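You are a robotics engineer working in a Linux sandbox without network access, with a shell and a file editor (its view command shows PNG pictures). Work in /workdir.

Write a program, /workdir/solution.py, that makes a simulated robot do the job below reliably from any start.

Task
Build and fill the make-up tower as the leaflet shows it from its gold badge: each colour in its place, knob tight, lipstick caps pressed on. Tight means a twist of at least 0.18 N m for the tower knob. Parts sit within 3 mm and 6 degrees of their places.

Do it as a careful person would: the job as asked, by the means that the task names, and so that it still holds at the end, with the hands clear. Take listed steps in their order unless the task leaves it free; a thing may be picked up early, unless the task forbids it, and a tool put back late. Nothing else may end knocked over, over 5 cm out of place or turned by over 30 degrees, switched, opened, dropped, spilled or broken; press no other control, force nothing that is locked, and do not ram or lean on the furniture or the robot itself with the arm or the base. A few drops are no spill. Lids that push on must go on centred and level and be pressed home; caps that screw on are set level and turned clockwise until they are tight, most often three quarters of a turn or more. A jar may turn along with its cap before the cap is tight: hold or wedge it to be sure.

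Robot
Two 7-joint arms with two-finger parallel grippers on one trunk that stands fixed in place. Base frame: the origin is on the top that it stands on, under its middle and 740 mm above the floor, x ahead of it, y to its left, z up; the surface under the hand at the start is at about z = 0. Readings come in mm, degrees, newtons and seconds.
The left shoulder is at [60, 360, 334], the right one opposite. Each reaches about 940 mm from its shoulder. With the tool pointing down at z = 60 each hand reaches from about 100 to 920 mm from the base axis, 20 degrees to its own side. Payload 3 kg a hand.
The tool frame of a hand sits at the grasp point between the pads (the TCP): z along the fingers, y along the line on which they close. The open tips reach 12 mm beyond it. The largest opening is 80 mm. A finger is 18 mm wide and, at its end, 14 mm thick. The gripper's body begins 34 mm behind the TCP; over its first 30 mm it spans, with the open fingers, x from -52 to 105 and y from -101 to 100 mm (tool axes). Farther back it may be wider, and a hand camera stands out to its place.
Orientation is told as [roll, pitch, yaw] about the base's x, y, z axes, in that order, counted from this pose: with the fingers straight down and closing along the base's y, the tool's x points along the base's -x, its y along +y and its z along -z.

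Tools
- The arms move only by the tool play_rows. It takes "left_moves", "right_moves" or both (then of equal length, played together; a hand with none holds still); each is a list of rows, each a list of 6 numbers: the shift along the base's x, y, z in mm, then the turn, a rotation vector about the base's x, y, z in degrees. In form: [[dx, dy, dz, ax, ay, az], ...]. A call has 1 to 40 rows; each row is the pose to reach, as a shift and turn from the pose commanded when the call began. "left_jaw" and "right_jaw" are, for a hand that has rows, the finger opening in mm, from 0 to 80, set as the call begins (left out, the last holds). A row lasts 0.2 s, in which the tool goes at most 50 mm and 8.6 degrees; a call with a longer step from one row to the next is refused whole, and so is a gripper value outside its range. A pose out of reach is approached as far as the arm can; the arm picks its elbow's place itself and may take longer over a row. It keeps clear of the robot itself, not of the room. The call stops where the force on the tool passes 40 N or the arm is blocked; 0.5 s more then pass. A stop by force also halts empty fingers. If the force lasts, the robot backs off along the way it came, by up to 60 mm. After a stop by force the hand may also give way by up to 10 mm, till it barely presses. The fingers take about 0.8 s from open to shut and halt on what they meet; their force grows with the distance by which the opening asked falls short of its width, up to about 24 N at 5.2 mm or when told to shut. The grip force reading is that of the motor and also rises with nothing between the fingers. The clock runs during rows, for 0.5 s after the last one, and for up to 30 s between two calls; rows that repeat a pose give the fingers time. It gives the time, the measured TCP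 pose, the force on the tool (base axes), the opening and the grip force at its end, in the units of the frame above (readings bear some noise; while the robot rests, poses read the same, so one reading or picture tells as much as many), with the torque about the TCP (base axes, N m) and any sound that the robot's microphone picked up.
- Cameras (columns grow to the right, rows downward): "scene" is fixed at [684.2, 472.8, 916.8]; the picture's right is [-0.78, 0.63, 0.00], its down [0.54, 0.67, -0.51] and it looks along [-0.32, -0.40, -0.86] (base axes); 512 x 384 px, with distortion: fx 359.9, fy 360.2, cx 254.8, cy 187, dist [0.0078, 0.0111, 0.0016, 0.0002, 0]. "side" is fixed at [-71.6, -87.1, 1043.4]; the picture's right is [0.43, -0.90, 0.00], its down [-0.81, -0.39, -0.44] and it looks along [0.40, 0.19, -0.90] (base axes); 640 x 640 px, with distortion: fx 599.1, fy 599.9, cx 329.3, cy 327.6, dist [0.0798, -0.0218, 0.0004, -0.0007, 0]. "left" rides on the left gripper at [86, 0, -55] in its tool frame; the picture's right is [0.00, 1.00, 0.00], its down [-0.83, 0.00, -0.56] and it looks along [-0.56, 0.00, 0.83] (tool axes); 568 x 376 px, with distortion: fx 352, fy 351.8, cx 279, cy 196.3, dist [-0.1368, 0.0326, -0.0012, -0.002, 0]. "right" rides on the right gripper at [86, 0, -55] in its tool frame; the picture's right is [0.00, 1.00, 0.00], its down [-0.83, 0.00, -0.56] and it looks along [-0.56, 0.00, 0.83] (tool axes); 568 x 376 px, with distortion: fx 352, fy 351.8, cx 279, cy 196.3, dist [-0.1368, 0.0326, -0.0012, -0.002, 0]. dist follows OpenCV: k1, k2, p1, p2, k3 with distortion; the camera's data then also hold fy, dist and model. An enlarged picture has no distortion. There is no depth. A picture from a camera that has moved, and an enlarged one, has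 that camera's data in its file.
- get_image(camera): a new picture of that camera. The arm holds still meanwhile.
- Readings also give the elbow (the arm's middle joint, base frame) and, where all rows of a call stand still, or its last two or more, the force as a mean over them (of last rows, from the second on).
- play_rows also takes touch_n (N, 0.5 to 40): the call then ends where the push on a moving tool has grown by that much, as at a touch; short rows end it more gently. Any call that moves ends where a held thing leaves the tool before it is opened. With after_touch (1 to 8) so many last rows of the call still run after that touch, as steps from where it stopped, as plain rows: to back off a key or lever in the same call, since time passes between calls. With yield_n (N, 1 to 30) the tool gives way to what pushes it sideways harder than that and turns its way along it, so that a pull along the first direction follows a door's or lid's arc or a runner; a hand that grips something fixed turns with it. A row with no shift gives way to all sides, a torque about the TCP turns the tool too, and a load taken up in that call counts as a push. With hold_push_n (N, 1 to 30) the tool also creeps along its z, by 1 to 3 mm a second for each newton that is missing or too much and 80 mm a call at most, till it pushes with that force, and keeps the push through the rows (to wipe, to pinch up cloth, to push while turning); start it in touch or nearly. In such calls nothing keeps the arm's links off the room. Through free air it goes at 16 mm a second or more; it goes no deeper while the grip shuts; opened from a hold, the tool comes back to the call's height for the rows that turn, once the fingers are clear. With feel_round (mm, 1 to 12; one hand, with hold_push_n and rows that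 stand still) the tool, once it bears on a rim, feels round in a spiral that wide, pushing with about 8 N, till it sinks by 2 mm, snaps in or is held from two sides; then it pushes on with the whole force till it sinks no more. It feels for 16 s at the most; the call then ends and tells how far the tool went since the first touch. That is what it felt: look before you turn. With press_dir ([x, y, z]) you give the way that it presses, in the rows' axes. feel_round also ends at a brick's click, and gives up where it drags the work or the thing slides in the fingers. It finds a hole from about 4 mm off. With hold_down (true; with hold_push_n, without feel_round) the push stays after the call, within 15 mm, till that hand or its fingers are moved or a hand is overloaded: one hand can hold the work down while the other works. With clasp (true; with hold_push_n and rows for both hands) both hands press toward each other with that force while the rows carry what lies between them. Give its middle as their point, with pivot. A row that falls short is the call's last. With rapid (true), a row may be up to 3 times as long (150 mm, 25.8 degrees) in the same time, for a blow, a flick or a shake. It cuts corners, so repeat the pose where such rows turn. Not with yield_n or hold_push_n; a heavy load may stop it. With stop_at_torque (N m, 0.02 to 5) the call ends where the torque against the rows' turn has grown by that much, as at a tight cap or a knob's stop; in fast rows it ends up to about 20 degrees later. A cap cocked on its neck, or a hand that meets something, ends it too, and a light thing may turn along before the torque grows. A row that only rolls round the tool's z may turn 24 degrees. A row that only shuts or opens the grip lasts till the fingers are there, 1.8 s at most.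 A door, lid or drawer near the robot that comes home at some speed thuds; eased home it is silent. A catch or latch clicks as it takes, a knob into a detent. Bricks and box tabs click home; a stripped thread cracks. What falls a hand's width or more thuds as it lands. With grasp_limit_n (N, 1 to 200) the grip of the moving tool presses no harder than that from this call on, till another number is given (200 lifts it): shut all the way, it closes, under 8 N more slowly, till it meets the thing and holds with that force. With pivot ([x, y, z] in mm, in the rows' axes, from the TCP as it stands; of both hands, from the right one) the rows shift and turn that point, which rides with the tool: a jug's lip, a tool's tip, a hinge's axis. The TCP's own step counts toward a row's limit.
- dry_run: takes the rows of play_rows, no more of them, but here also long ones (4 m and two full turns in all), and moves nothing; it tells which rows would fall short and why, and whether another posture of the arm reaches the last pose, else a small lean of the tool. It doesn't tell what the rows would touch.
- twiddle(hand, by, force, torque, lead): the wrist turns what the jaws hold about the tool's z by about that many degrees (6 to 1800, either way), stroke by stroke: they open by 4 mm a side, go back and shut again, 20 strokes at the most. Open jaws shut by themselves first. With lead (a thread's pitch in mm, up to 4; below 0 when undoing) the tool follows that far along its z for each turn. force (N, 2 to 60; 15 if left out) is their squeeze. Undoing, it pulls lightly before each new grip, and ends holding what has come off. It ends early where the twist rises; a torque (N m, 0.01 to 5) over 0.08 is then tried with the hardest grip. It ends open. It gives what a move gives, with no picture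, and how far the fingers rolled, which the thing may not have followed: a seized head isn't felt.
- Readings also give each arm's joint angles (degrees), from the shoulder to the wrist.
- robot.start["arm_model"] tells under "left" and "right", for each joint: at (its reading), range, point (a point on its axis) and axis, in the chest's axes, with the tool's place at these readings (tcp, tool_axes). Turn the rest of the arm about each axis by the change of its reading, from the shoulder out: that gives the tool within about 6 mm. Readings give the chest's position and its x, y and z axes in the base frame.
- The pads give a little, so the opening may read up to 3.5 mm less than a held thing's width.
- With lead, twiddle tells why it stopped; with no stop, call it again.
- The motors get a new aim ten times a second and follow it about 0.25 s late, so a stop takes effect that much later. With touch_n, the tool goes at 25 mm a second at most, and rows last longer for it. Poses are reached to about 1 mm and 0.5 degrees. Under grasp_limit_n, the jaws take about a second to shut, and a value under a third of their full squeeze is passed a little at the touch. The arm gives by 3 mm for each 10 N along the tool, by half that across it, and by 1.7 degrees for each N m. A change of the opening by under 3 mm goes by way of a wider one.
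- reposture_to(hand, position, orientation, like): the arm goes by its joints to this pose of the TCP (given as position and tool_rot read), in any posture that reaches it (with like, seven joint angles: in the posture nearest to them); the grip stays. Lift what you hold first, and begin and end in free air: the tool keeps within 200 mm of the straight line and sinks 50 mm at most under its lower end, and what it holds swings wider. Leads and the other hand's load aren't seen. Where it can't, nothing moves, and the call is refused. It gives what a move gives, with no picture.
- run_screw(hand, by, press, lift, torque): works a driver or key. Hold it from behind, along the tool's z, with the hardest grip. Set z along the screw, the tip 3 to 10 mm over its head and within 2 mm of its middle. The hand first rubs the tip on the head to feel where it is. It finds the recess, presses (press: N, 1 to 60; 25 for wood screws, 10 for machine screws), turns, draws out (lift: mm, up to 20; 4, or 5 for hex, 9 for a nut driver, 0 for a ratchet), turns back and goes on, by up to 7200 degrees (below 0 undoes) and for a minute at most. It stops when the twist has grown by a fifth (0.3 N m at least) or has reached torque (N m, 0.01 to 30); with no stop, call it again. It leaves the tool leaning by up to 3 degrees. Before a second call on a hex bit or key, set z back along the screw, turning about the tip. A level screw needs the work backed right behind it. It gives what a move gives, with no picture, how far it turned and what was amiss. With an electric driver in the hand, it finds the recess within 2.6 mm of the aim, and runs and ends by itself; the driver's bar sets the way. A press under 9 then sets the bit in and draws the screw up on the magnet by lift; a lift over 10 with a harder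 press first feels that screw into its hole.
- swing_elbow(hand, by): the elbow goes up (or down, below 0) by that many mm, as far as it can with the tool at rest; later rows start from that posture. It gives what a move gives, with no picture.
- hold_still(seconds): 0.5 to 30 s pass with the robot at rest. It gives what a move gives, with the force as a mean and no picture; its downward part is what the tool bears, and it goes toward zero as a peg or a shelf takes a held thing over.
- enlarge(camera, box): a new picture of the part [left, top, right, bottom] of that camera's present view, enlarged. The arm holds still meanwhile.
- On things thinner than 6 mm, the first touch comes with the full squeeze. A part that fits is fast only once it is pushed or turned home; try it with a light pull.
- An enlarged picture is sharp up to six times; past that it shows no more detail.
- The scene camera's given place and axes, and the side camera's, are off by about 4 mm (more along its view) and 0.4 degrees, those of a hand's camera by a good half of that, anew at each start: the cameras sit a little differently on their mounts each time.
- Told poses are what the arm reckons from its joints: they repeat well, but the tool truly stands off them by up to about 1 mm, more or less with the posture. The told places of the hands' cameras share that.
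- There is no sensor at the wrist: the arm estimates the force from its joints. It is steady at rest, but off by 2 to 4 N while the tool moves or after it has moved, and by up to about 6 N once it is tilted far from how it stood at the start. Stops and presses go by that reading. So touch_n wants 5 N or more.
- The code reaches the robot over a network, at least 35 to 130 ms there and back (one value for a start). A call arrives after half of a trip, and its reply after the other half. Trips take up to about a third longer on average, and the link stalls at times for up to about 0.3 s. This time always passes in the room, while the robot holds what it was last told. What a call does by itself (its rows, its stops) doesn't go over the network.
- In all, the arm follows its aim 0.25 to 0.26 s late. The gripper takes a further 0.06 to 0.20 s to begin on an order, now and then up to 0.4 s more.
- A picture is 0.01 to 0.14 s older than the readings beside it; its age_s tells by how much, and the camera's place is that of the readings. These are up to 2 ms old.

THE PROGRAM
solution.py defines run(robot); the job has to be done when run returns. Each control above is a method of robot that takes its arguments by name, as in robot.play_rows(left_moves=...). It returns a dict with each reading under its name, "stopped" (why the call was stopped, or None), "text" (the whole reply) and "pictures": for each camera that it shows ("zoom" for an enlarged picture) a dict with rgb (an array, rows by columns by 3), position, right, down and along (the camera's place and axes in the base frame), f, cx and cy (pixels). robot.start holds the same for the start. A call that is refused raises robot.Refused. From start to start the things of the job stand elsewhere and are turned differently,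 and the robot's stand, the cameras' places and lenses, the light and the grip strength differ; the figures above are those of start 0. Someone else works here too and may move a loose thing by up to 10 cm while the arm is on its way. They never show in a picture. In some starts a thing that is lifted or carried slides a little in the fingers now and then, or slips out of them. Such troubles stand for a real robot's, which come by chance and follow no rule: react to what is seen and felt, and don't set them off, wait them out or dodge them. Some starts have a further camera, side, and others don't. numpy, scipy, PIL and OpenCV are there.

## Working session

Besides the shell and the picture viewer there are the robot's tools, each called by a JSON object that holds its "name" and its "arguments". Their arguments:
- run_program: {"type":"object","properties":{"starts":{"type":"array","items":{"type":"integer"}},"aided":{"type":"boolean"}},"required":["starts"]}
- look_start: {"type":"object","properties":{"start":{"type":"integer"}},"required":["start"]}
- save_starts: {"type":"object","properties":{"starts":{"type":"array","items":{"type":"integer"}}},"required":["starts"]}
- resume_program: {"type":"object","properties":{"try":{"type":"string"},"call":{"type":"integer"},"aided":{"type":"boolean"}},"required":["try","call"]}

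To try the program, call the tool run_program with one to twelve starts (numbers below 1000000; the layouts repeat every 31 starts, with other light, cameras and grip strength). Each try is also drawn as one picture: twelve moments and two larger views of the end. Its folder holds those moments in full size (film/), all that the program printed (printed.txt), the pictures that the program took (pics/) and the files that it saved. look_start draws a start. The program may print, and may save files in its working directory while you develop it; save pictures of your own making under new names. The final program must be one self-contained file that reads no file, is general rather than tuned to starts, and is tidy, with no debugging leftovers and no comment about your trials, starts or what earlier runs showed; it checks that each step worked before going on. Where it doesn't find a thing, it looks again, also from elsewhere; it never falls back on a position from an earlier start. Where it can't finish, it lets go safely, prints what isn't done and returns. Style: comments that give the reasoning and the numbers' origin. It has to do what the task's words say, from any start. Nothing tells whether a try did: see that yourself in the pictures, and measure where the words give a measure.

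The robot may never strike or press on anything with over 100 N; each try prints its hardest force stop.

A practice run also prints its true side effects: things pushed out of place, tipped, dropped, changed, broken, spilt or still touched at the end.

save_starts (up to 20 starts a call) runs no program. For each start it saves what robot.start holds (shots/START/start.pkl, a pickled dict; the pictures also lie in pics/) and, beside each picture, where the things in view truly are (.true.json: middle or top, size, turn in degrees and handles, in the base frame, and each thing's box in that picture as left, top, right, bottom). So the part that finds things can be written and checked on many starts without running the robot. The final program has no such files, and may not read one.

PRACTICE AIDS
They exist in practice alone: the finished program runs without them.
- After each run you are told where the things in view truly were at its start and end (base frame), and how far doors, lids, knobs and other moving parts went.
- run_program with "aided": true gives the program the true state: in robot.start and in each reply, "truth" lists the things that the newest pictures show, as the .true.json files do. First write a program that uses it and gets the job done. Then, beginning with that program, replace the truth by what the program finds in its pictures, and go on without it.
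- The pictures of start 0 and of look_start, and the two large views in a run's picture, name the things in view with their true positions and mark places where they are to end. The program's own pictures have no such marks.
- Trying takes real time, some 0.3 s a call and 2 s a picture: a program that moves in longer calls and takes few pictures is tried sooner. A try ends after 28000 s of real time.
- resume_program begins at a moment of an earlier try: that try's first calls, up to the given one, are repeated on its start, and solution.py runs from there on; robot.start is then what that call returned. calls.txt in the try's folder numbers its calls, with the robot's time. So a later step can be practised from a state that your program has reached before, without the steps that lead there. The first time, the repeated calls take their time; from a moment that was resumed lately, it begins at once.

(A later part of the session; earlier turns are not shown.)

```bash
cd /workdir; cat src/c_vision.py src/e_rig.py
```

```text
# ---------------------------------------------------------------- pictures

# Red, green and blue of faces that look up, in parts of the table's grey, as measured in pictures.
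PAINTS = {"table": (0.85, 0.85, 0.85), "white": (1.6, 1.53, 1.43), "shine": (0.6, 0.6, 0.6), "pad": (0.25, 0.25, 0.25),
          "gold": (1.2, 0.93, 0.42), "fin": (1.6, 1.0, 0.94), "wood": (1.3, 0.9, 0.6), "dark wood": (0.8, 0.55, 0.4),
          "black": (0.5, 0.5, 0.5), "yellow": (1.87, 1.57, 0.6), "green": (1.13, 1.43, 1.08),
          "blue": (0.92, 1.13, 1.47), "purple": (0.8, 0.46, 0.8), "pink": (1.5, 0.9, 1.04),
          "orange": (1.55, 0.87, 0.52), "red": (1.3, 0.45, 0.46), None: (np.nan,) * 3}


def tint(colours):
    """Hue and strength of colours, whatever their brightness, as complex numbers."""
    red, green, blue = np.moveaxis(np.log(np.asarray(colours) + 0.03), -1, 0)
    return (red - blue) / 2 ** 0.5 + 1j * (red + blue - 2 * green) / 6 ** 0.5


def likeness(colours, paint):
    """From 0 to 1, how much the colours look like the paint. Shine and blur weaken a hue but keep it."""
    seen = tint(colours)
    if paint in ("white", "black"):
        return np.clip((0.25 - np.abs(seen)) / 0.1, 0, 1)
    wanted = tint(PAINTS[paint])
    seen = seen * np.conj(wanted) / abs(wanted)
    strong = np.clip(2.5 * seen.real / abs(wanted) - 0.5, 0, 1)
    return strong * np.exp(-(seen.imag / (0.03 + 0.2 * np.abs(seen))) ** 2)


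def table_grey(rgb):
    """The middle one of the colours without much hue, which is the table's."""
    sample = rgb[::4, ::4].reshape(-1, 3) + 1.0
    plain = np.abs(tint(sample)) < 0.22
    return np.median(sample[plain] if plain.any() else sample, 0)


def camera_pose(data):
    pose = shift(*data["position"])
    pose[:3, :3] = Rotation.from_matrix(np.column_stack([data["right"], data["down"], data["along"]])).as_matrix()
    return pose


class Picture:
    """One picture of a hand camera, in parts of the table's grey. `riders` are the fingers and their load."""

    def __init__(self, data, grey, camera, riders):
        self.camera, self.riders = camera, riders
        self.focal = np.array([data["f"], data.get("fy", data["f"])])
        self.centre = np.array([data["cx"], data["cy"]])
        self.lens = np.array(data.get("dist", np.zeros(5)), float)
        self.size = np.array(data["rgb"].shape[1::-1])
        self.colours = cv2.GaussianBlur((data["rgb"] / grey).astype(np.float32), (0, 0), 0.7)

    def without(self, count):
        """The same picture, with the last so many riders no longer taken to hide anything."""
        bare = copy(self)
        bare.riders = self.riders[:-count]
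        return bare

    def pixels(self, points, camera=None):
        camera = self.camera if camera is None else camera
        local = (points - camera[:3, 3]) @ camera[:3, :3]
        x, y = np.moveaxis(np.clip(local[..., :2] / np.maximum(local[..., 2:], 1), -1.5, 1.5), -1, 0)
        k1, k2, p1, p2, k3 = self.lens
        square = x * x + y * y
        radial = 1 + square * (k1 + square * (k2 + square * k3))
        bent = np.stack([x * radial + 2 * p1 * x * y + p2 * (square + 2 * x * x),
                         y * radial + 2 * p2 * x * y + p1 * (square + 2 * y * y)], -1)
        return bent * self.focal + self.centre

    def inside(self, pixels, margin=3):
        return ((pixels > margin) & (pixels < self.size - 1 - margin)).all(-1)

    def at(self, pixels, image=None):
        """The colours, or another image's values, at a table of pixels."""
        return cv2.remap(self.colours if image is None else image, pixels.astype(np.float32), None,
                         cv2.INTER_LINEAR, borderMode=cv2.BORDER_REPLICATE)

    def cover(self, solids):
        """An image that is one where the fingers or these solids are."""
        image = np.zeros(self.size[::-1], np.float32)
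        for solid in [*self.riders, *solids]:
            rim = np.exp(2j * np.pi * np.arange(12) / 12) if solid.round else np.array([1 + 1j, 1 - 1j, 1j - 1, -1 - 1j])
            corners = np.c_[np.tile(np.c_[rim.real, rim.imag], (2, 1)), np.repeat([-1, 1], len(rim))] * solid.half
            corners = carried(solid.pose, corners)
            if ((corners - self.camera[:3, 3]) @ self.camera[:3, 2] > 20).all():
                cv2.fillConvexPoly(image, cv2.convexHull(self.pixels(corners).astype(np.int32)), 1)
        return cv2.dilate(image, np.ones((5, 5)))

    def shows(self, points, others=()):
        """Which of the points are in the picture and not hidden."""
        eye = self.camera[:3, 3]
        hidden = cast(eye, unit(points - eye), [*self.riders, *others])[2] < np.linalg.norm(points - eye, axis=1)
        return self.inside(self.pixels(points)) & ~hidden


# ---------------------------------------------------------------- matching shapes to pictures

def edges(solid, eye, spacing):
    """Rows of point, direction and the way to the rounded corner, along the solid's edges."""
    def line(start, end):
        count = max(3, round(np.linalg.norm(end - start) / spacing))
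        points = start + np.outer((np.arange(count) + 0.5) / count, end - start)
        return np.c_[points, np.tile(unit(end - start), (count, 1)), np.zeros((count, 3))]

    rows, (radius, _, half) = [], solid.half
    if solid.round:
        eye = carried(inverse(solid.pose), eye)
        for wall, z in itertools.product([radius, solid.bore][:1 + bool(solid.bore)], (-half, half)):
            angles = np.linspace(0, 2 * np.pi, round(2 * np.pi * wall / spacing), endpoint=False)
            out = np.c_[np.cos(angles), np.sin(angles), 0 * angles]
            sunk = -0.29 * solid.fillet * (z > 0) * (out + [0, 0, 1])  # a quarter round's middle
            rows.append(np.c_[wall * out + [0, 0, z], np.cross([0, 0, 1], out), sunk])
        for side in (-1, 1) if np.hypot(*eye[:2]) > radius else ():
            angle = np.arctan2(eye[1], eye[0]) + side * np.arccos(radius / np.hypot(*eye[:2]))
            limb = radius * np.array([np.cos(angle), np.sin(angle), 0])
            rows.append(line(limb - [0, 0, half], limb + [0, 0, half - solid.fillet]))
    else:
        for corner, axis in itertools.product(itertools.product((-1, 1), repeat=3), range(3)):
            if corner[axis] < 0:
                start = solid.half * corner
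                rows.append(line(start, start * (1 - 2 * np.eye(3)[axis])))
    rows = np.vstack(rows).reshape(-1, 3, 3) @ solid.pose[:3, :3].T
    rows[:, 0] += solid.pose[:3, 3]
    return rows


class Outline:
    """The edges of a shape that a picture should show, and the step in colour across each.

    Looking for that very step keeps a match off shadows and off the other side of a thin wall.
    """

    def __init__(self, picture, shape, pose, others, camera=None):
        camera = picture.camera if camera is None else camera
        eye, solids = camera[:3, 3], placed(pose, shape)
        depth = np.linalg.norm(pose[:3, 3] - eye)
        spacing = max(1 + max(solid.half.max() for solid in shape) / 35, 2.5 * depth / picture.focal[0])
        rows = [edges(solid, eye, spacing) for solid in solids]
        owner = np.repeat(np.arange(len(rows)), [len(r) for r in rows])
        points, directions, sunk = np.moveaxis(np.vstack(rows), 1, 0)
        across = unit(np.cross(points - eye, directions))
        solids += [*others, *picture.riders]
        paints = np.array([PAINTS[solid.paint] for solid in solids] + [PAINTS["table"]])
        sides, own = [], []
        for side in (-0.2, 0.2):
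            which, normals, far = cast(eye, unit(points + side * across - eye), solids)
            # Upright faces get about half the light, and what lies behind an edge is in its shade.
            shade = (0.55 + 0.45 * normals[:, 2].clip(0)) * np.where((which == owner) | (which < 0), 1, 0.87)
            sides.append(paints[which] * shade[:, None])
            own.append(which == owner)
        step = np.nan_to_num(sides[1] - sides[0])
        pixels = picture.pixels(points + sunk, camera)
        along = unit(picture.pixels(points + sunk + 0.1 * directions, camera) - pixels)
        normals = along[:, ::-1] * [-1, 1]
        scale = ((picture.pixels(points + sunk + across, camera) - pixels) * normals).sum(1)
        size = np.linalg.norm(step, axis=1)
        keep = (own[0] | own[1]) & (size > 0.2) & picture.inside(pixels)
        self.picture, self.count = picture, keep.sum()
        self.points = carried(inverse(pose), (points + sunk)[keep])
        self.normals = (normals * np.sign(scale)[:, None])[keep]
        self.scale = np.abs(scale[keep])  # pixels to a mm
        # Shadows change the brightness but not the hue, so a step in hue is trusted where there is one.
        hue = step - step.mean(1, keepdims=True)
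        sought = hue + (step - hue) * np.clip(1.5 - np.linalg.norm(hue, axis=1, keepdims=True) / 0.14, 0.05, 1)
        self.step = sought[keep] / (sought * step)[keep].sum(1, keepdims=True)
        self.weights = np.minimum(size[keep], 0.8)
        self.inward = np.where(own[1], 1.0, -1.0)[keep]
        self.paints = np.array([solid.paint for solid in shape], object)[owner[keep]]

    def found(self, spots, half):
        """The steps across the edges (the last axis but one of `spots`), in parts of those expected."""
        found = ((self.picture.at(spots + half) - self.picture.at(spots - half)) * self.step).sum(-1)
        return np.where(self.paints == "shine", np.abs(found), found)  # shine may be light or dark

    def agreement(self, poses, width):
        """For each pose, the weighted sum of the steps that are found within `width` mm."""
        pixels = self.picture.pixels(self.points @ poses[:, :3, :3].transpose(0, 2, 1) + poses[:, None, :3, 3])
        half = self.normals * np.maximum(width * self.scale, 1.3)[:, None]
        return np.clip(self.found(pixels, half) / 0.5, -1, 1) @ self.weights

    def painted(self, pose, paint):
        """The likeness to the paint just inside the edges that should have it."""
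        pixels = self.picture.pixels(carried(pose, self.points))
        pixels += self.normals * (self.inward * np.maximum(self.scale, 2))[:, None]
        return likeness(self.picture.at(pixels[None])[0], paint)[self.paints == paint]

    def measure(self, pixels, reach):
        """How far from these pixels the steps lie within `reach` mm, and how sure each is."""
        span = np.maximum(reach * self.scale, 1.5)[:, None]
        offsets = np.linspace(-1, 1, 21) * span
        found = self.found(pixels + offsets.T[..., None] * self.normals, self.normals * np.maximum(span / 8, 0.8)).T
        best = (found * np.exp(-0.5 * (offsets / span) ** 2)).argmax(1)
        rows = np.arange(len(best))
        for _ in range(3):  # the nearer steps were favoured; this climbs to the chosen one's peak
            best = np.clip(best, 1, 19)
            best += np.sign(found[rows, best + 1] - found[rows, best - 1]).astype(int) * (
                np.maximum(found[rows, best + 1], found[rows, best - 1]) > found[rows, best])
        inner = np.clip(best, 1, 19)
        before, peak, after = (found[rows, inner + k] for k in (-1, 0, 1))
        fine = np.clip(0.5 * (before - after) / np.minimum(before - 2 * peak + after, -1e-6), -1, 1)
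        sure = np.clip(peak / 0.2, 0, 1) ** 2 * (best == inner) * self.weights
        return offsets[rows, inner] + fine * span[:, 0] / 10, sure


def outlines(pictures, shape, pose, others):
    middle = carried(pose, [0, 0, 15])
    near = [solid for solid in others if distance(middle, solid) < 250]
    found = [Outline(picture, shape, pose, near) for picture in pictures
             if picture.inside(picture.pixels(middle), -picture.size[0] / 4)]
    return [outline for outline in found if outline.count >= 12]


def changed(pose, frame, change):
    """The pose after a shift and turn in the frame's axes, about the frame's origin."""
    return frame @ shift(*change[:3]) @ turn(*change[3:]) @ inverse(frame) @ pose


ON_TABLE = (20, 20, 0, 0, 0, 20)  # how far a standing thing may be off: x, y, z and the turns about them


def fit(pictures, shape, pose, others=(), spread=ON_TABLE, frame=None, reaches=(3, 1.5, 0.7), camera_spread=(0,) * 6):
    """Moves a shape, and the camera on its mount if that has a spread, till the edges match.

    The spreads are the errors to be expected, in the axes of `frame` and of the camera.
    """
    frame = shift(*pose[:3, 3]) if frame is None else frame
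    spread = np.r_[spread, camera_spread].astype(float)
    free, change = np.flatnonzero(spread), np.zeros(12)
    near = [solid for solid in others if distance(pose[:3, 3], solid) < 250]

    def state(change):
        return changed(pose, frame, change[:6]), shift(*change[6:9]) @ turn(*change[9:])

    for reach in reaches:
        trials = [state(change + 0.05 * np.eye(12)[k]) for k in free]
        now, mount = state(change)
        slopes, offsets, weights = [], [], []
        for picture in pictures:
            outline = Outline(picture, shape, now, near, picture.camera @ mount)
            if outline.count < 12:
                continue
            pixels = picture.pixels(carried(now, outline.points), picture.camera @ mount)
            offset, sure = outline.measure(pixels, reach)
            moves = [picture.pixels(carried(p, outline.points), picture.camera @ m) - pixels for p, m in trials]
            # A pixel's noise and the shape's own error make one unit; neighbours err alike, so that
            # a picture counts as some twenty measurements.
            error = np.hypot(0.4, (0.15 + reach / 6) * outline.scale)
            slopes.append((np.stack(moves, 1) * outline.normals[:, None]).sum(-1) / 0.05 / error[:, None])
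            offsets.append(offset / error)
            weights.append(sure * 20 / max(outline.weights.sum(), 20))
        if not slopes:
            break
        slopes, offsets, weights = np.vstack(slopes), np.concatenate(offsets), np.concatenate(weights)
        step, prior = np.zeros(len(free)), spread[free] ** -2.0
        for tolerance in (9, 4, 2, 1.5, 1.5):
            weighted = slopes.T * weights / (1 + ((offsets - slopes @ step) / tolerance) ** 2)
            step = np.linalg.solve(weighted @ slopes + np.diag(prior), weighted @ offsets - prior * change[free])
        change[free] += step
    return state(change)


def match(pictures, shape, pose, others=(), paint=None):
    """From 0 to 1, how well the two best pictures show the shape there; None if none can tell."""
    scores = []
    for outline in outlines(pictures, shape, pose, others):
        score = outline.agreement(pose[None], 0.6)[0] / (outline.weights.sum() + 2)
        if paint:
            colour = outline.painted(pose, paint)
            score *= min(1, 1.6 * colour.mean()) if len(colour) > 5 else 0.5
        scores.append(score)
    return np.mean(sorted(scores)[-2:]) if scores else None


def disc(radius, step):
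    line = np.arange(-(radius // step), radius // step + 1) * step
    return np.array([(x, y, 0) for x in line for y in line if np.hypot(x, y) <= radius])
< truncated lines 278-345 >
...t(radius / CELL) + 3) * CELL / (1.2 * radius)
        dome = np.clip(1 - line ** 2 - line[:, None] ** 2, 0, 1)
        inner, outer = cv2.filter2D(levels, -1, dome / dome.sum()), blurred(levels, max(5, radius / 3))
        # It has to stand out on seven sides of eight: a neighbour may be alike, but a line isn't a patch.
        sides = [np.roll(outer, np.round(turn(z=45 * k)[:2, 0] * (1.3 * radius + 12) / CELL).astype(int), (0, 1))
                 for k in range(8)]
        patch = inner - np.sort(sides, 0)[-2]
        peaks = (inner == cv2.dilate(inner, np.ones((len(line) // 2 | 1,) * 2))) & (patch > 0.015)
        if not peaks.any():
            return []
        # A patch that hugs something else is more likely its shadow.
        room = clearance(np.c_[MAP[peaks], np.full(peaks.sum(), 10)][:, None], np.zeros(1), others, min(radius, 25))
        order = np.argsort(-patch[peaks] * room ** 2)
        return MAP[peaks][order[room[order] > 5][:count]]

    def leaflet(self):
        """The leaflet's pose, from its foot: a straight step to white, 420 long and no longer."""
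        level = self.blend(lambda colours: np.log(colours.min(-1) + 0.03), 0)
        steps = np.nan_to_num(np.clip(np.roll(level, -1, 0) - np.roll(level, 1, 0), -0.3, 0.3))
        along = np.arange(-300, 301, CELL)
        best, pose = 0, None
        for yaw in range(-30, 31):
            kernel = np.zeros((91, len(along)), np.float32)
            cells = carried(turn(z=yaw), np.c_[0 * along, along, 0 * along])[:, :2] / CELL
            rows, columns = np.round(cells + np.array(kernel.shape) // 2).astype(int).T
            kernel[rows, columns] = np.where(np.abs(along) < 210, 1, -1)
            scores = cv2.filter2D(steps, -1, kernel, borderType=cv2.BORDER_CONSTANT) * (MAP[..., 0] > 300)
            if scores.max() > best:
                best, pose = scores.max(), shift(*MAP.reshape(-1, 2)[scores.argmax()]) @ turn(z=yaw)
        return pose if best > 10 else None

    def width(self, side):
        """How far it is clear to that side: to a straight step from the table to a wall, or as far as is seen."""
        levels = np.dstack([self.blend(lambda colours: np.log(colours[..., k] + 0.03), 0) for k in range(3)])
        levels = np.ma.masked_invalid(levels[np.abs(MAP[:, 0, 0] - 330) < 230, ::side])
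        steps, ys = levels[:, 4:] - levels[:, :-4], side * MAP[0, ::side, 1][2:-2]
        seen = (steps[..., 0].count(0) > 0.4 * len(steps)) & (ys > NARROWEST - 20)
        # The table's ends give steps of 0.15 and more, shadows and the pictures' seams 0.09 at the most.
        sizes = np.linalg.norm(np.ma.median(steps, 0).filled(0), axis=1) * seen
        edge = np.argmax(sizes > max(0.12, 0.7 * sizes.max()))
        beyond = np.ma.median(levels[:, edge + 5:edge + 15].reshape(-1, 3), 0).filled(0)
        note("width", side, ys[edge], sizes.max(), ys[seen].max(), abs(tint(np.exp(beyond))))
        if sizes.max() > 0.12 and abs(tint(np.exp(beyond))) < 0.23:  # the floor, being wood, has a stronger hue
            return ys[edge] + CELL
        return ys[seen].max(initial=NARROWEST)

    def find(self, shape, paint, poses, others, tries=4):
        """Scores and poses of the likeliest places of a shape that rests in one of these poses."""
        paints = {solid.paint for solid in shape}
        clue = "white" if "white" in paints and slant(poses[0]) > 45 else paint  # a fallen pot shows little lid
        coloured = [solid for solid in placed(poses[0], shape) if solid.paint == clue]
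        middle = np.mean([solid.pose[:3, 3] for solid in coloured], 0)
        radius = max((np.abs(solid.pose[:2, 3] - middle[:2]) + np.abs(solid.pose[:2, :3]) @ solid.half).max()
                     for solid in coloured)
        found = []
        for spot in self.spots(clue, 10 * round(middle[2] / 10), radius, tries, others):
            trials = [shift(*spot) @ pose for pose in poses]
            pictures = nearest(self.pictures, trials[0], 3)
            pose = settle(pictures, shape, trials[::2], 28 + radius / 4, others, 2.2 + radius / 60)
            if len(poses) > 1 and (match(pictures, shape, pose, others) or 0) > 0.1:
                spot = (pose @ inverse(poses[0]))[:2, 3]
                pose = settle(pictures, shape, [shift(*spot) @ rest for rest in poses], 5, others, 2.2)
            point = carried(pose @ inverse(poses[0]), [[*middle[:2], 10]])
            if clearance(point, np.zeros(1), others) > min(radius, 19) - 8 - 10 * (slant(pose) > 45):
                found.append((match(pictures, shape, pose, others, paint) or 0, pose))
        return sorted(found, key=lambda item: -item[0])


def blurred(level, width):
    return cv2.GaussianBlur(level.astype(np.float32), (0, 0), width / CELL)


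def nearest(pictures, pose, count):
    """The pictures that have this place nearest to their middle and not behind the fingers."""
    middle = carried(pose, [[0, 0, 15]])
    showing = [picture for picture in pictures if picture.shows(middle)[0]]
    return sorted(showing, key=lambda picture: np.linalg.norm(picture.pixels(middle) - picture.centre))[:count]


# ---------------------------------------------------------------- driving a hand

TRAVEL = 210.0  # the TCP's height on the way: a fin hangs 43 below it, and the full tower is 147 high
HOVER = 80.0  # this far over a thing the hand camera has it in the middle of its picture
EMPTY = 1.2  # a smaller opening holds nothing: a fin, the thinnest thing, reads 2.4
TABLE = box((-2000, 2000), (-2000, 2000), (-50, 0))


def raised(pose, height=TRAVEL):
    return shift(z=max(0, height - pose[2, 3])) @ pose


def paced(poses, step=45.0, angle=7.5):
    """Rows at an even pace along a string of poses. A row may go 50 mm and turn 8.6 degrees."""
    changes = np.array([difference(a, b) for a, b in zip(poses, poses[1:])])
    lengths = np.maximum(np.linalg.norm(changes[:, :3], axis=1) / step, np.linalg.norm(changes[:, 3:], axis=1) / angle)
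    ends = np.cumsum(lengths + 1e-9)
    marks = np.linspace(0, ends[-1], int(ends[-1]) + 2)[1:]
    legs = np.minimum(np.searchsorted(ends, marks), len(ends) - 1)
    return [nudged(poses[k + 1], changes[k] * (mark - ends[k]) / (lengths[k] + 1e-9)) for k, mark in zip(legs, marks)]


def spaced(start, end, step):
    """Even steps from one number to another, both included."""
    return np.linspace(start, end, int(np.ceil(abs(end - start) / step)) + 1)


class Hand:
    """One arm with its gripper, its camera and what it holds."""

    def __init__(self, robot, name):
        chest = shift(*robot.start["chest position"])
        chest[:3, :3] = np.array(robot.start["chest axes"]).T
        self.robot, self.name, self.arm = robot, name, Arm(robot.start["arm_model"][name], chest)
        self.side = 1 if name == "left" else -1
        self.mount = np.eye(4)  # how the camera sits off its told place
        self.greys, self.offsets = [], []
        self.load = self.held = None  # the thing in the fingers, and its pose in the tool frame
        # High up before its own shoulder, a hand is out of the other one's way.
        self.rest = tool_pose((360, 410 * self.side, 560), 0)
        self.resting = self.bulk(self.arm.posture(self.rest))
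        self.clear = tool_pose((400, 120 * self.side, 440), 0)  # far from the walls, the post and the table
        self.trail = []  # the way back from where it went last
        self.aim, self.readings = np.eye(4), 0
        self.read(robot.start)

    def read(self, reply):
        """Takes in the readings. The arm repeats more finely than they tell, so its aim follows their mean."""
        self.pose = shift(*reply[self.name + "_position"])
        self.pose[:3, :3] = Rotation.from_euler("xyz", reply[self.name + "_tool_rot"], degrees=True).as_matrix()
        self.pose = self.pose @ DOWN
        self.joints = np.array(reply[self.name + "_joint angles"], float)
        self.width = reply[self.name + "_width"]
        self.force, self.torque = (np.array(reply[self.name + key]) for key in ("_force", "_ft_torque"))
        off = difference(self.aim, self.pose)
        lost = reply["stopped"] or np.linalg.norm(off[:3]) > 2.5 or np.linalg.norm(off[3:]) > 1.5
        self.readings = 1 if lost else min(self.readings + 1, 6)
        self.aim = nudged(self.aim, off / self.readings)
        self.heard = reply.get("heard")
        if self.load and self.width < EMPTY:
            dropped, self.load = self.load, None
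            dropped.pose = self.pose @ self.held
            note("DROPPED", dropped.kind, dropped.pose, reply["stopped"], self.heard)
            raise Lost(dropped)
        if self.load:
            self.load.pose = self.pose @ self.held

    def rows(self, poses):
        """Past half a turn a rotation vector flips over, but the robot wants it carried on."""
        rows = np.array([difference(self.aim, pose) for pose in poses])
        for before, spin in zip(rows[:, 3:], rows[1:, 3:]):
            spin[:] = min(spin, spin - 360 * unit(spin), key=lambda same: np.linalg.norm(same - before))
        return rows

    def play(self, poses, jaw=None, **options):
        """Goes through the poses and tells why it stopped, if it did."""
        if jaw is not None:
            options[self.name + "_jaw"] = float(jaw)
        while poses:
            # A call has 40 rows at most, and its rotation vectors have to stay under half a turn.
            turns = np.array([np.linalg.norm(difference(self.aim, pose)[3:]) for pose in poses[:40]])
            count = np.argmax(np.r_[turns, 180] > 160)
            reply = self.robot.play_rows(**{self.name + "_moves": self.rows(poses[:count]).tolist()}, **options)
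            self.aim, poses = poses[count - 1], poses[count:]
            self.read(reply)
            if reply["stopped"]:
                return reply["stopped"]
            poses = poses and paced([self.aim, poses[0]], 48, 8.2) + poses[1:]
            options.pop(self.name + "_jaw", None)
        return None

    def press(self, poses, **options):
        """Like play, against something that the arm gives way to: its aim stays where it was sent."""
        stopped = self.play(poses, **options)
        self.aim = self.aim if stopped else poses[-1]
        return stopped

    def line(self, *goals, step=45.0, **options):
        """Straight from goal to goal."""
        legs = zip([self.aim, *goals], goals)
        return self.play([pose for leg in legs for pose in paced(leg, step)], **options)

    def jaws(self, opening, **options):
        self.play([self.aim], opening, **options)

    def can_follow(self, poses):
        """Whether the robot itself finds all of these poses in reach."""
        rows = self.rows(poses)[::-max(3, len(poses) // 39 + 1)][::-1]
        return "fall short" not in self.robot.dry_run(**{self.name + "_moves": rows.tolist()})["text"]

    def is_at(self, pose, margin):
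        return np.abs(difference(self.pose, pose)).max() < margin

    def twisted(self):
        """How far the joints have wandered from the elbow-up posture, which they do over many moves."""
        return np.abs(self.joints - self.arm.posture(self.pose))[:6].max()

    def untwist(self):
        """Goes to the resting pose joint by joint."""
        with suppress(self.robot.Refused):
            reply = self.robot.reposture_to(hand=self.name, position=self.rest[:3, 3].tolist(), orientation=[0, 0, 0],
                                            like=self.arm.posture(self.rest).tolist())
            note("UNTWIST", self.name, self.joints, reply[self.name + "_joint angles"], reply["stopped"])
            self.aim = self.rest
            self.read(reply)

    def steady_torque(self):
        """The mean of a few readings at rest; a single one is off by about 0.05 N m."""
        torques = []
        for _ in range(4):
            self.read(self.robot.hold_still(seconds=0.5))
            torques.append(self.torque)
        note("torques", np.array(torques)[:, 2])
        return np.mean(torques, 0)

    def bulk(self, joints):
        """The arm as solids, for the other one to keep off."""
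        centres, radii = self.arm.balls(joints[None], beads((0, 0, -30), (0, 0, -200), 3, 105))
        return [cylinder(r, z - r, z + r, None, x, y) for (x, y, z), r in zip(centres[0], radii)] + self.arm.foot

    def look(self):
        """A new picture. The colour cast belongs to the camera, the brightness to each picture."""
        data = self.robot.get_image(camera=self.name)["pictures"][self.name]
        grey = table_grey(data["rgb"])
        self.greys.append(grey / grey.mean())
        # The cast is taken from the first pictures, which show mostly table.
        grey = np.median(self.greys[:5], 0) * grey.mean()
        # The camera's told place is steadier than the readings, but stands off them by a fixed shift.
        tool = camera_pose(data) @ inverse(CAMERA)
        self.offsets.append(self.pose[:3, 3] - tool[:3, 3])
        self.pose = shift(*np.mean(self.offsets, 0)) @ tool
        if self.load:
            self.load.pose = self.pose @ self.held
        half = self.width / 2
        fingers = [solid for side in (-1, 1)
                   for solid in (box((-10.5, 10.5), (side * (half - 1.5), side * (half + 15)), (-7, 11)),
                                 box((-12, 12), (side * (half + 2), side * (half + 28)), (-40, -5)))]
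        riders = placed(self.pose, fingers) + (self.load.solids() if self.load else [])
        return Picture(data, grey, self.pose @ CAMERA @ self.mount, riders)

    def calibrate(self, pictures):
        """Finds the camera's true place on its mount from the open fingers, and corrects the pictures.

        The black pads show two sure edges: the tip, and the seam to the white finger. Their places
        are means over many pictures. The unpainted boxes keep all other edges out of the fit.
        """
        pads, fingers = [], []
        for side in (-1, 1):
            inner, groove, seam, outer = side * (self.width / 2 + np.array([0, 3.5, 9.4, 14]))
            pads.append(box((0, 9), (groove, seam), (-3, 9.3), "pad"))
            fingers += [box((0, 9), (seam, outer), (-3, 9.3), "white"), box((-9, 9.1), (inner, groove), (-3, 9.4)),
                        box((-9, 9.1), (inner, outer), (-9, -3))]
        changes = []
        for picture in pictures:
            tool, bare = picture.camera @ inverse(CAMERA), picture.without(len(picture.riders))
            mount = fit([bare], pads, tool, placed(tool, fingers), (0,) * 6, reaches=(7, 4, 2, 1, 0.7),
                        camera_spread=(2, 2, 3, 0.1, 0.1, 0.15))[1]
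            changes.append(difference(np.eye(4), mount))
        self.mount = nudged(np.eye(4), np.median(changes, 0))
        for picture in pictures:
            picture.camera = picture.camera @ self.mount


def camera_at(position, yaw, lean):
    """The tool pose that has the hand camera at this position."""
    return tool_pose(position, yaw, lean) @ shift(*-CAMERA[:3, 3])
```

```bash
cd /workdir; sed -n 274,350p src/c_vision.py
```

```text
def disc(radius, step):
    line = np.arange(-(radius // step), radius // step + 1) * step
    return np.array([(x, y, 0) for x in line for y in line if np.hypot(x, y) <= radius])


def search(pictures, shape, poses, shifts, others, step):
    """Of the poses, each tried with all the shifts, which lie a step apart, the one that fits best."""
    best, best_score = poses[0], -np.inf
    for pose in poses:
        trials = np.tile(pose, (len(shifts), 1, 1))
        trials[:, :3, 3] += carried(turn(z=heading(pose)), shifts)
        seen = outlines(pictures, shape, pose, others)
        if seen:
            scores = sum(o.agreement(trials, 0.7 * step) for o in seen) / sum(o.weights.sum() + 5 for o in seen)
            if scores.max() > best_score:
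                best, best_score = trials[scores.argmax()], scores.max()
    return best


def settle(pictures, shape, poses, radius, others, step=1.5, spread=ON_TABLE):
    """A search and a fit. Long edges outweigh short ones till they are matched, so it is done twice."""
    for _ in range(1 if all(solid.round for solid in shape) else 2):
        pose = search(pictures, shape, poses, disc(radius, step), others, step)
        poses = [fit(pictures, shape, pose, others, spread, reaches=(1.4 * step, 1.2, 0.7))[0]]
    return poses[0]


NARROWEST = 448.0  # the table reaches so far to each side at least, for the arms' feet stand on it
CELL = 4.0  # of the table's map, which reaches as far as the arms do
MAP = np.stack(np.meshgrid(np.arange(-180, 900, CELL), np.arange(-900, 900, CELL), indexing="ij"), -1)


class Overview:
    """Pictures laid over each other on a map of the table, to tell where to look for a thing."""

    def __init__(self, pictures):
        self.pictures, self.lookups = pictures, {}
        # The table is grey; the floor and the furniture round it are wood.
        plain = self.blend(lambda colours: np.abs(tint(colours)) < 0.2, 0)
        cells = cv2.findNonZero((blurred(np.nan_to_num(plain), 15) > 0.8).astype(np.uint8))
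        self.table = np.zeros(MAP.shape[:2], np.uint8)
        if cells is not None:
            cv2.fillConvexPoly(self.table, cv2.convexHull(cells), 1)
        floor = blurred(np.nan_to_num(1 - plain), 45) > 0.58 * blurred(np.isfinite(plain), 45) + 0.01
        self.table &= 1 - cv2.dilate(floor.astype(np.uint8), np.ones((5, 5)))

    def blend(self, level, height, others=()):
        """The mean over the pictures of an image made from their colours, for each cell at that height."""
        if height not in self.lookups:
            points = np.dstack([MAP, np.full(MAP.shape[:2], height)])
            self.lookups[height] = [picture.pixels(points).astype(np.float32) for picture in self.pictures]
        total, views = np.zeros((2, *MAP.shape[:2]))
        for picture, pixels in zip(self.pictures, self.lookups[height]):
            shown = picture.inside(pixels) & (picture.at(pixels, picture.cover(others)) < 0.5)
            total += shown * picture.at(pixels, level(picture.colours).astype(np.float32))
            views += shown
        return total / np.where(views > 0, views, np.nan)

    def spots(self, paint, height, radius, count, others):
        """The free places on the table where a patch of that paint and size stands out most."""
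        def level(colours):
            bright = np.log(colours.min(-1) + 0.03)
            if paint == "black":  # a black lid may shine like the table, but its rim is always dark
                return 8 * np.clip(cv2.GaussianBlur(bright, (0, 0), 3) - bright - 0.04, 0, 0.2) * likeness(colours, paint)
            return bright if paint == "white" else likeness(colours, paint)

        levels = np.where(self.table, self.blend(level, height, others), np.nan)
        if paint == "white":  # what is lighter than its surroundings counts, what is darker may be a hollow in it
            levels = (levels - blurred(np.nan_to_num(levels), 60) / (blurred(np.isfinite(levels), 60) + 1e-3)).clip(0)
        levels = np.nan_to_num(levels)
        line = np.arange(-int(radius / CELL) - 2, int(radius / CELL) + 3) * CELL / (1.2 * radius)
        dome = np.clip(1 - line ** 2 - line[:, None] ** 2, 0, 1)
        inner, outer = cv2.filter2D(levels, -1, dome / dome.sum()), blurred(levels, max(5, radius / 3))
        # It has to stand out on seven sides of eight: a neighbour may be alike, but a line isn't a patch.
        sides = [np.roll(outer, np.round(turn(z=45 * k)[:2, 0] * (1.3 * radius + 12) / CELL).astype(int), (0, 1))
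                 for k in range(8)]
```

```bash
cd /workdir; cat src/f_scene.py
```

```text
# ---------------------------------------------------------------- keeping track of the things

class Thing:
    """Something on the table, in a hand, or on another thing: in the fin rack or in the tower."""

    def __init__(self, kind, pose, on=None):
        self.kind, self.pose, self.shape, self.on = kind, pose, SHAPES[kind], on

    def solids(self):
        return placed(self.pose, self.shape)

    def root(self):
        return self.on.root() if self.on else self


# What to look for, plain things first: each hides its part of the pictures from the later ones.
# `period` is the turn after which it looks the same; `least` lies between the matches of the thing
# itself and those of its look-alikes.
Sought = namedtuple("Sought", "count paint period least")
SOUGHT = {"tray": Sought(1, "white", 90, 0.25), "fin rack": Sought(1, "fin", 180, 0.25),
          "wooden rack": Sought(1, "wood", 180, 0.6), **{colour: Sought(1, colour, 0, 0.4) for colour in POTS[1:]},
          **{colour: Sought(1, colour, 0, 0.12) for colour in LIPSTICKS[::-1]},
          "knob": Sought(1, "gold", 0, 0.3), "cap": Sought(4, "gold", 0, 0.35), "black": Sought(1, "black", 0, 0.5),
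          "fin": Sought(4, "fin", 180, 0.25), "base": Sought(1, "white", 90, 0.2)}
IN_RACK = [shift(0, 34 * k, 4) for k in (-1.5, -0.5, 0.5, 1.5)]
FULL_RACK = SHAPES["fin rack"] + [solid for slot in IN_RACK for solid in placed(slot, SHAPES["fin"])]
# Camera position, yaw and lean for the left hand; with their mirror images they cover the table.
VIEWS = [((240, 420, 450), 0, 40), ((440, 350, 480), 0, 34), ((400, 30, 480), 0, 24),
         ((230, 110, 450), 0, 38), ((250, 170, 430), -10, 62)]
OTHER_VIEWS = [((420, 520, 430), 30, 30), ((480, 200, 430), 0, 10), ((330, 60, 400), -40, 34),
               ((200, 130, 380), 30, 55), ((260, 560, 400), -20, 40)]


def wall(side, width):
    """A wall may stand 125 beyond the table's end; 35 of that are kept spare."""
    return box((-2000, 2000), (side * (width + 90), side * 2000), (0, 2000))


class Scene:
    """The two hands and all that is known to be round them."""

    def __init__(self, robot):
        self.hands = [Hand(robot, name) for name in HANDS]
        self.things, self.base, self.setbacks = [], None, (Trouble, robot.Refused)
        self.walls = [wall(side, NARROWEST) for side in (-1, 1)]
        self.refused, self.blocked = [], []  # hands and poses that didn't work out, or where something was in the way
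        self.doubted = []  # things that a closer look didn't bear out

    def all(self, kind):
        return [thing for thing in self.things if thing.kind == kind]

    def others(self, *skipped):
        """The solids that stand on the table."""
        skipped = [*skipped, *[hand.load for hand in self.hands]]
        return [*POST, *[solid for hand in self.hands for solid in hand.arm.foot],
                *[solid for thing in self.things if thing not in skipped for solid in thing.solids()]]

    def other(self, hand):
        return self.hands[hand is self.hands[0]]

    # ------------------------------------------------------------ moving through free air

    def gaps(self, tools, opening, skipped):
        """How near the gripper comes to anything at each tool pose, up to 12."""
        balls = hand_balls(opening)
        centres = balls[:, :3] @ tools[..., :3, :3].swapaxes(-1, -2) + tools[..., None, :3, 3]
        return clearance(centres, balls[:, 3], [TABLE, *self.walls, *self.others(skipped)], 12)

    def costs(self, hand, tools, ways, opening, skipped=None):
        """For each tool pose, how awkward it is to come down to it along its way; inf if it can't be done."""
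        costs = np.full(len(tools), np.inf)
        stations = np.repeat(tools[:, None], 7, 1)
        stations[..., :3, 3] += np.array([0, 10, 22, 36, 55, HOVER, HOVER])[:, None] * ways[:, None]
        stations[:, -1, 2, 3] = np.maximum(stations[:, -1, 2, 3], TRAVEL)
        gaps, balls = self.gaps(stations, opening, skipped).min(1), hand_balls(opening)
        free = (gaps > 0.5) & (np.linalg.norm(tools[:, :2, 3] - hand.arm.shoulder[:2], axis=1) < 900)
        for other, tool in self.refused + self.blocked:
            free &= (other is not hand) | (np.abs(tools - tool)[:, :3].max(1) > [0.1, 0.1, 0.1, 8]).any(1)
        if free.any():
            poses = stations[free][:, [0, -2, -1]].reshape(-1, 4, 4)
            joints, reached = hand.arm.solve(poses, hand.arm.seeds(poses), 25)
            centres, radii = hand.arm.balls(joints, balls[balls[:, 3] > 20])
            tall = POST[-1:] + [solid for leaflet in self.all("leaflet") for solid in leaflet.solids()]
            room = np.min([clearance(centres[:, FOREARM:], radii[FOREARM:], self.other(hand).resting, 70) - 20,
                           clearance(centres[:, FOREARM:], radii[FOREARM:], tall, 50),
                           clearance(centres[:, UPPER_ARM:], radii[UPPER_ARM:], self.walls, 70) - 10], 0)
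            slack = np.where(reached & (room > 10), hand.arm.slack(joints), -np.inf).reshape(-1, 3).min(1)
            rolled = np.ptp(joints[:, 6].reshape(-1, 3), axis=1) > 90
            swung = np.abs(joints[:, 2]).reshape(-1, 3).max(1)  # the robot may swing its elbow the other way
            costs[free] = (10 / gaps[free] + np.maximum(20 - slack, 0) / 8 + np.where(rolled, np.inf, swung / 20)
                           + np.maximum(40 - room.reshape(-1, 3).min(1), 0) / 15)
        return costs

    def route(self, hand, goal):
        """Rows up, across and down to the goal, if there is a way."""
        arm, ends = hand.arm, np.array([raised(hand.aim), raised(goal)])
        # Detours lead through the open space before the shoulder, or up and away from the post at either end.
        poses = np.array([*ends, tool_pose((380, 280 * hand.side, 380), 0),
                          *[shift(x, 100 * hand.side, 150) @ pose for pose in ends for x in (0, 80)]])
        (start, end, home, *aside), reached = arm.solve(poses, arm.seeds(poses))
        start[6] += 360 * round((hand.joints[6] - start[6]) / 360)
        vias = [[]] + [[np.r_[q, (start[6] + end[6]) * share / 2 + home[6] * (1 - share)]]
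                       for q in (home[:6], (start + end + home)[:6] / 3) for share in (1, 0.5)]
        vias += [[np.r_[home[:6], start[6]], np.r_[home[:6], end[6]]], *np.array(aside)[reached[3:], None]]
        tall = POST + self.other(hand).bulk(self.other(hand).joints)
        solids, balls, links = self.others() + tall, hand_balls(80), len(arm.link_balls)
        step = 28 if hand.load else 45  # what slips out at speed flies far
        up, down, best = paced([hand.aim, ends[0]], step), paced([ends[1], goal], step), (-np.inf, [])
        for via in vias * int(reached[1]):
            # The tool goes as if the joints turned evenly, which keeps them in range.
            knots = [start, *via, end]
            joints = np.vstack([np.linspace(a, b, 40) for a, b in zip(knots, knots[1:])])
            across = paced([ends[0], *map(raised, arm.tool(joints[1:-1])), ends[1]], step)
            centres, radii = arm.balls(arm.track(hand.joints, up + across)[len(up) - 1:], balls)
            gaps = np.min([clearance(centres[:, links:], radii[links:], solids),
                           clearance(centres[:, FOREARM + 1:links], radii[FOREARM + 1:links], tall),
                           clearance(centres[:, UPPER_ARM:], radii[UPPER_ARM:], self.walls) + 10], 0)
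            # The ends may be close to something; the way between them should be no closer.
            spare = gaps.min() - min(25, gaps[0] - 2, gaps[-1] - 2)
            if spare > best[0] and gaps.min() > min(3, gaps[0] - 3):
                best = spare, up + across + down
            if best[0] >= 0:
                break
        return best[1]

    def way_to(self, hand, goal, then=()):
        """The rows to the goal, once the robot has agreed to them and to the further poses."""
        self.park(self.other(hand))
        if not hand.load and hand.twisted() > 75:
            self.park(hand)
        for first in (True, False):
            rows = self.route(hand, goal)
            if rows and hand.can_follow([*rows, *then]):
                return rows
            # It may still get there from its resting posture. With a load, that long way is the last resort.
            if not first or hand.load and rows or not self.park(hand):
                self.refused.append((hand, [goal, *then][-1]))
                raise OutOfReach(f"the {hand.name} hand has no way there")

    def go(self, hand, goal, then=()):
        rows = self.way_to(hand, goal, then)
        hand.trail = [pose for pose in rows[::-1] if pose[2, 3] > TRAVEL - 1]
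        stopped = hand.play(rows, None if hand.load else 80)
        if stopped or not hand.is_at(goal, 6):
            self.blocked.append((hand, [goal, *then][-1]))
            raise Trouble(f"the {hand.name} hand didn't arrive ({stopped})")

    def park(self, hand):
        """Brings a hand to its resting pose and posture, and tells whether it had to move."""
        if hand.is_at(hand.rest, 10) and hand.twisted() < 20:
            return False
        for retrace in (True, False):
            # Where the elbow would swing out to a wall, the hand only gets clear, and goes on joint by joint.
            if rows := self.route(hand, hand.rest) or self.route(hand, hand.clear):
                hand.play(rows)
                break
            # Out of a corner it gets by the way that it came.
            hand.play(paced([hand.aim, raised(hand.aim), *hand.trail]) if retrace else
                      paced([hand.aim, raised(hand.aim, 320)]))
        hand.trail = []
        if not hand.is_at(hand.rest, 10) or hand.twisted() >= 20:
            hand.untwist()
        return True

    # ------------------------------------------------------------ looking

    def overview(self, hand, views):
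        views = np.array([camera_at((x, y * hand.side, z), yaw * hand.side, lean) for (x, y, z), yaw, lean in views])
        pictures = []
        for view in views[np.isfinite(self.costs(hand, views, np.zeros((len(views), 3)), 80))]:
            with suppress(OutOfReach):
                self.go(hand, view)
                pictures.append(hand.look())
        return pictures

    def views_round(self, pose, height, suits=lambda eye: True):
        """Yields pictures of a place from ever new sides, for as long as they are asked for."""
        scales, yaws = np.array(list(itertools.product((1, 1.5), range(0, 360, 30)))).T
        views = np.array([shift(*pose[:2, 3]) @ turn(z=yaw) @ camera_at((-190 * scale, 0, height * scale), 0, 0)
                          for scale, yaw in zip(scales, yaws)])
        costs = np.array([self.costs(hand, views, np.zeros((len(views), 3)), 80) for hand in self.hands])
        costs[(costs > 4) | [not suits((view @ CAMERA)[:3, 3]) for view in views]] = np.inf
        costs += 6 * scales + [[9 * bool(hand.load)] for hand in self.hands]
        while np.isfinite(costs).any():
            h, k = np.unravel_index(costs.argmin(), costs.shape)
            costs[h, k] = np.inf
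            with suppress(OutOfReach):
                self.go(self.hands[h], views[k])
                angles = np.abs((yaws - yaws[k] + 180) % 360 - 180)
                costs += np.where(angles > 0, np.maximum(90 - angles, 0) / 15, np.inf)
                costs[1 - h] += 1
                yield self.hands[h].look()

    def ever_wider(self, pose):
        """Yields sets of pictures: round the place, if one is given, and then of the whole table."""
        if pose is not None:
            yield list(itertools.islice(self.views_round(pose, 320), 3))
        for views in (VIEWS, OTHER_VIEWS):
            yield [picture for hand in self.hands for picture in self.overview(hand, views)]

    def survey(self):
        """Finds the leaflet and the walls, which are in the arms' way, then the base and all loose things."""
        pictures = []
        for views in (VIEWS, OTHER_VIEWS):
            for hand in self.hands:
                new = self.overview(hand, views)
                if views is VIEWS:
                    hand.calibrate(new)
                pictures += new
            overview = Overview(pictures)
            leaflet = overview.leaflet()
            self.things = [] if leaflet is None else [Thing("leaflet", leaflet)]
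            self.walls = [wall(side, overview.width(side)) for side in (-1, 1)]
            # Another wall stands 180 behind the leaflet's foot.
            self.walls += [box((thing.pose[0, 3] + 145, 2000), (-2000, 2000), (0, 2000)) for thing in self.things]
            found = overview.find(SHAPES["base"][:2], "white", [np.eye(4)], self.others(), 3)
            note("base", leaflet, found)
            if self.things and found and found[0][0] > SOUGHT["base"].least:
                self.base = Thing("base", found[0][1])
                self.things.append(self.base)
                self.find_missing(pictures)
                return pictures
        raise Trouble("the base wasn't found" if self.things else "the leaflet wasn't found")

    def outfit(self, thing):
        """The shape of a thing with its fins or lipsticks, whose colours give sure edges, and all other solids."""
        parts = [thing] + [part for part in self.things if part.on is thing and part.kind in ("fin", *LIPSTICKS)]
        return [solid for part in parts for solid in placed(inverse(thing.pose), part.solids())], self.others(*parts)

    def whole(self, root):
        """The shape of a thing with all that is on it, and all other solids."""
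        parts = [thing for thing in self.things if thing.root() is root]
        return [solid for part in parts for solid in placed(inverse(root.pose), part.solids())], self.others(*parts)

    def find_badge(self, earlier):
        """Turns the base's frame to the badge, which is outside the rim in line with a slot. Tells if it was seen."""
        base, pose, pictures, found = self.base, self.base.pose, [], None
        shape, others = self.whole(base)
        patch = np.array([turn(z=angle)[:3, 0] * 88 + [0, 0, z] for angle in range(-7, 8, 2) for z in (8, 12, 16)])
        for picture in self.views_round(base.pose, 225):
            pictures.append(picture)
            if len(pictures) < 2:
                continue
            pose = fit(pictures, base.shape[:2], base.pose, others, reaches=(8, 4, 2))[0]
            pose = settle(pictures[-3:], shape, [pose @ turn(z=yaw) for yaw in range(-45, 45, 3)], 2, others, 2)
            gold = [[], [], [], []]
            for k, view in itertools.product(range(4), [*earlier, *pictures]):
                points = carried(pose @ turn(z=90 * k), patch)
                shown = view.shows(points, others + placed(pose, shape))
                if unit(view.camera[:3, 3] - points[0]) @ (pose @ turn(z=90 * k))[:3, 0] > 0.2 and shown.mean() > 0.4:
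                    gold[k].append(likeness(view.at(view.pixels(points[shown])[None]), "gold").mean())
            # The badge shows as 0.6 or more and the bare rim as next to nothing. A side that no picture
            # shows counts as between them, so that it is taken in the end if the other three are bare.
            scores = [max(side, default=0.3) for side in gold]
            note("badge", pose, scores, match(pictures, shape, pose, others))
            second, best = sorted(scores)[-2:]
            found = pose @ turn(z=90 * np.argmax(scores)) if best > second + 0.2 else None
            if found is not None and best > 0.5:
                break
        self.move(base, pose if found is None else found)
        return found is not None

    def find_missing(self, pictures, fallen=None):
        """Adds the things that aren't known yet; those of one kind may also have fallen over."""
        overview = Overview(pictures)
        for kind, (count, paint, period, least) in SOUGHT.items():
            if len(self.all(kind)) == count or kind == "fin rack" and self.all("fin"):  # it is sought with all fins
                continue
            shape = FULL_RACK if kind == "fin rack" else SHAPES[kind]
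            rests = [[turn(z=yaw) for yaw in range(0, period or 1, 4)], *FALLEN.get(kind, []) * (kind == fallen)]
            found = [item for poses in rests
                     for item in overview.find(shape, paint, poses, self.others(), 10 if paint in ("gold", "black") else 4)]
            found = [(score - 0.15 * sum(t.kind == kind and alike(t.pose, pose) for t in self.doubted), pose)
                     for score, pose in found]
            note(kind, sorted(found, key=lambda item: -item[0])[:count + 2 - len(self.all(kind))])
            for score, pose in sorted(found, key=lambda item: -item[0]):
                known, middle = self.all(kind), carried(pose, [[0, 0, 18]])
                free = clearance(middle, np.zeros(1), [solid for thing in known for solid in thing.solids()]) > 5
                if score > least and len(known) < count and free:
                    self.things.append(Thing(kind, pose))
                    if kind == "fin rack":
                        self.things += [Thing("fin", pose @ slot, self.things[-1]) for slot in IN_RACK]

    def look_for(self, kind, near=None):
        """Looks till one more thing of this kind is known."""
        known = len(self.all(kind))
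        for pictures in self.ever_wider(near):
            self.find_missing(pictures, kind)
            for cap in self.all(kind)[known:] if kind == "cap" else ():
                self.find_mouth(cap)
            if len(self.all(kind)) > known:
                return
        raise Trouble(f"the {NAMES.get(kind, kind)} wasn't found")

    def find_mouth(self, cap):
        """Turns a cap's pose end for end, if need be. Its closed end is an even disc, its mouth is streaked."""
        def facing(eye):
            return unit(eye - carried(cap.pose, [0, 0, 18.5])) @ cap.pose[:3, 2]

        for picture in self.views_round(cap.pose, 225, lambda eye: abs(facing(eye)) > 0.5):
            cap.pose, score = self.locate(cap, [picture], 6)
            closed = facing(picture.camera[:3, 3]) > 0
            points = carried(cap.pose, disc(6.5, 1) + [0, 0, 37 * closed])
            if score > SOUGHT["cap"].least and picture.shows(points, self.others(cap)).all():
                shades = picture.at(picture.pixels(points)[None]).mean(-1)
                note("mouth", cap.pose, closed, shades.std() / shades.mean())
                if closed == (shades.std() > 0.13 * shades.mean()):
                    cap.pose = cap.pose @ on_its_head(37)[0]
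                return

    def follow(self, root, pictures):
        """Finds the tower or the fin rack, with all that is on it, up to 100 mm from its place. Tells if it did."""
        (shape, others), pose = self.whole(root), root.pose
        # What shows of it changes on the way, hence the steps.
        for radius, step, yaws in ((115, 5, range(-40, 41, 10)), (30, 3, range(-45, 46, 5))):
            pose = search(pictures, shape, [pose @ turn(z=yaw) for yaw in yaws], disc(radius, step), others, step)
        pose = settle(pictures, shape, [pose], 6, others)
        if root is not self.base:  # the dark rack shows little; its fins are the proof
            shape, others = shape[1:], others + placed(pose, shape[:1])
        score = match(pictures, shape, pose, others) or 0
        note("again", root.kind, difference(root.pose, pose), score)
        if score > SOUGHT[root.kind].least:
            self.move(root, pose)
        return score > SOUGHT[root.kind].least

    def find_again(self, lost):
        """Finds a thing that isn't where it was, by itself or with what it is on."""
        root = lost.root()
        if root is self.base or root is not lost:
            for pictures in self.ever_wider(root.pose):
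                if self.follow(root, pictures := nearest(pictures, root.pose, 3)) or root is not self.base:
                    break
            else:
                raise Trouble("the tower wasn't found again")
            if root is self.base:
                self.find_badge(pictures)
            sought = SOUGHT[lost.kind]
            score = match(pictures, lost.shape, lost.pose, self.others(lost), sought.paint) or 0
            note("still there", lost.kind, score)
            if lost is root or any(thing.on is lost for thing in self.things) or score > sought.least:
                return
        self.things.remove(lost)
        self.doubted.append(lost)
        self.look_for(lost.kind, lost.pose)

    def locate(self, thing, pictures, radius, rise=0.6, whole=False):
        """The thing's pose near the known one, and how well the newest picture shows it there."""
        shape, others = self.whole(thing) if whole else self.outfit(thing)
        yaws = (0, -5, 5, -10, 10) if radius > 5 and (SOUGHT[thing.kind].period or lies(thing.pose)) else (0,)
        poses = [nudged(thing.pose, np.r_[np.zeros(5), yaw]) for yaw in yaws]
        # The arm's own error in height, up to 1 mm, would shift what it sees aslant; so the height is fitted too.
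        pose = settle(pictures, shape, poses, radius, others, 1.5, (10, 10, rise, 0, 0, 5))
        score = match(pictures[-1:], shape, pose, others, SOUGHT[thing.kind].paint) or 0
        note("locate" if rise < 1 else "sits", thing.kind, difference(thing.pose, pose), score)
        pose[2, 3] = thing.pose[2, 3]
        return pose, score

    def confirm(self, thing, pictures, radius):
        """Brings the pose of a thing, or of the tower that it is part of, up to date."""
        in_tower = thing.root() is self.base
        if in_tower and radius > 5:  # a white part by itself may also match when it is turned
            self.move(self.base, self.locate(self.base, pictures, radius, whole=True)[0])
        pose, score = self.locate(thing, pictures, 1 if in_tower else radius)
        self.move(thing, pose)
        least = SOUGHT[thing.kind].least * (1 if radius > 5 else 0.6)  # a second look needn't tell look-alikes apart
        if in_tower:
            # Even in the hand's shade the tower matches by 0.19, and at a wrong place by 0.11 at the most.
            shape, others = self.whole(self.base)
            score, least = match(pictures[-1:], shape, self.base.pose, others) or 0, 0.14
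            note("tower", score)
        if score < least:
            raise Lost(thing)

    def move(self, thing, pose):
        """A fin has play in the rack; all else moves with what it is on, and what is on it."""
        change = pose @ inverse(thing.pose)
        for part in [thing] if thing.kind == "fin" else [t for t in self.things if t.root() is thing.root()]:
            part.pose = change @ part.pose
```

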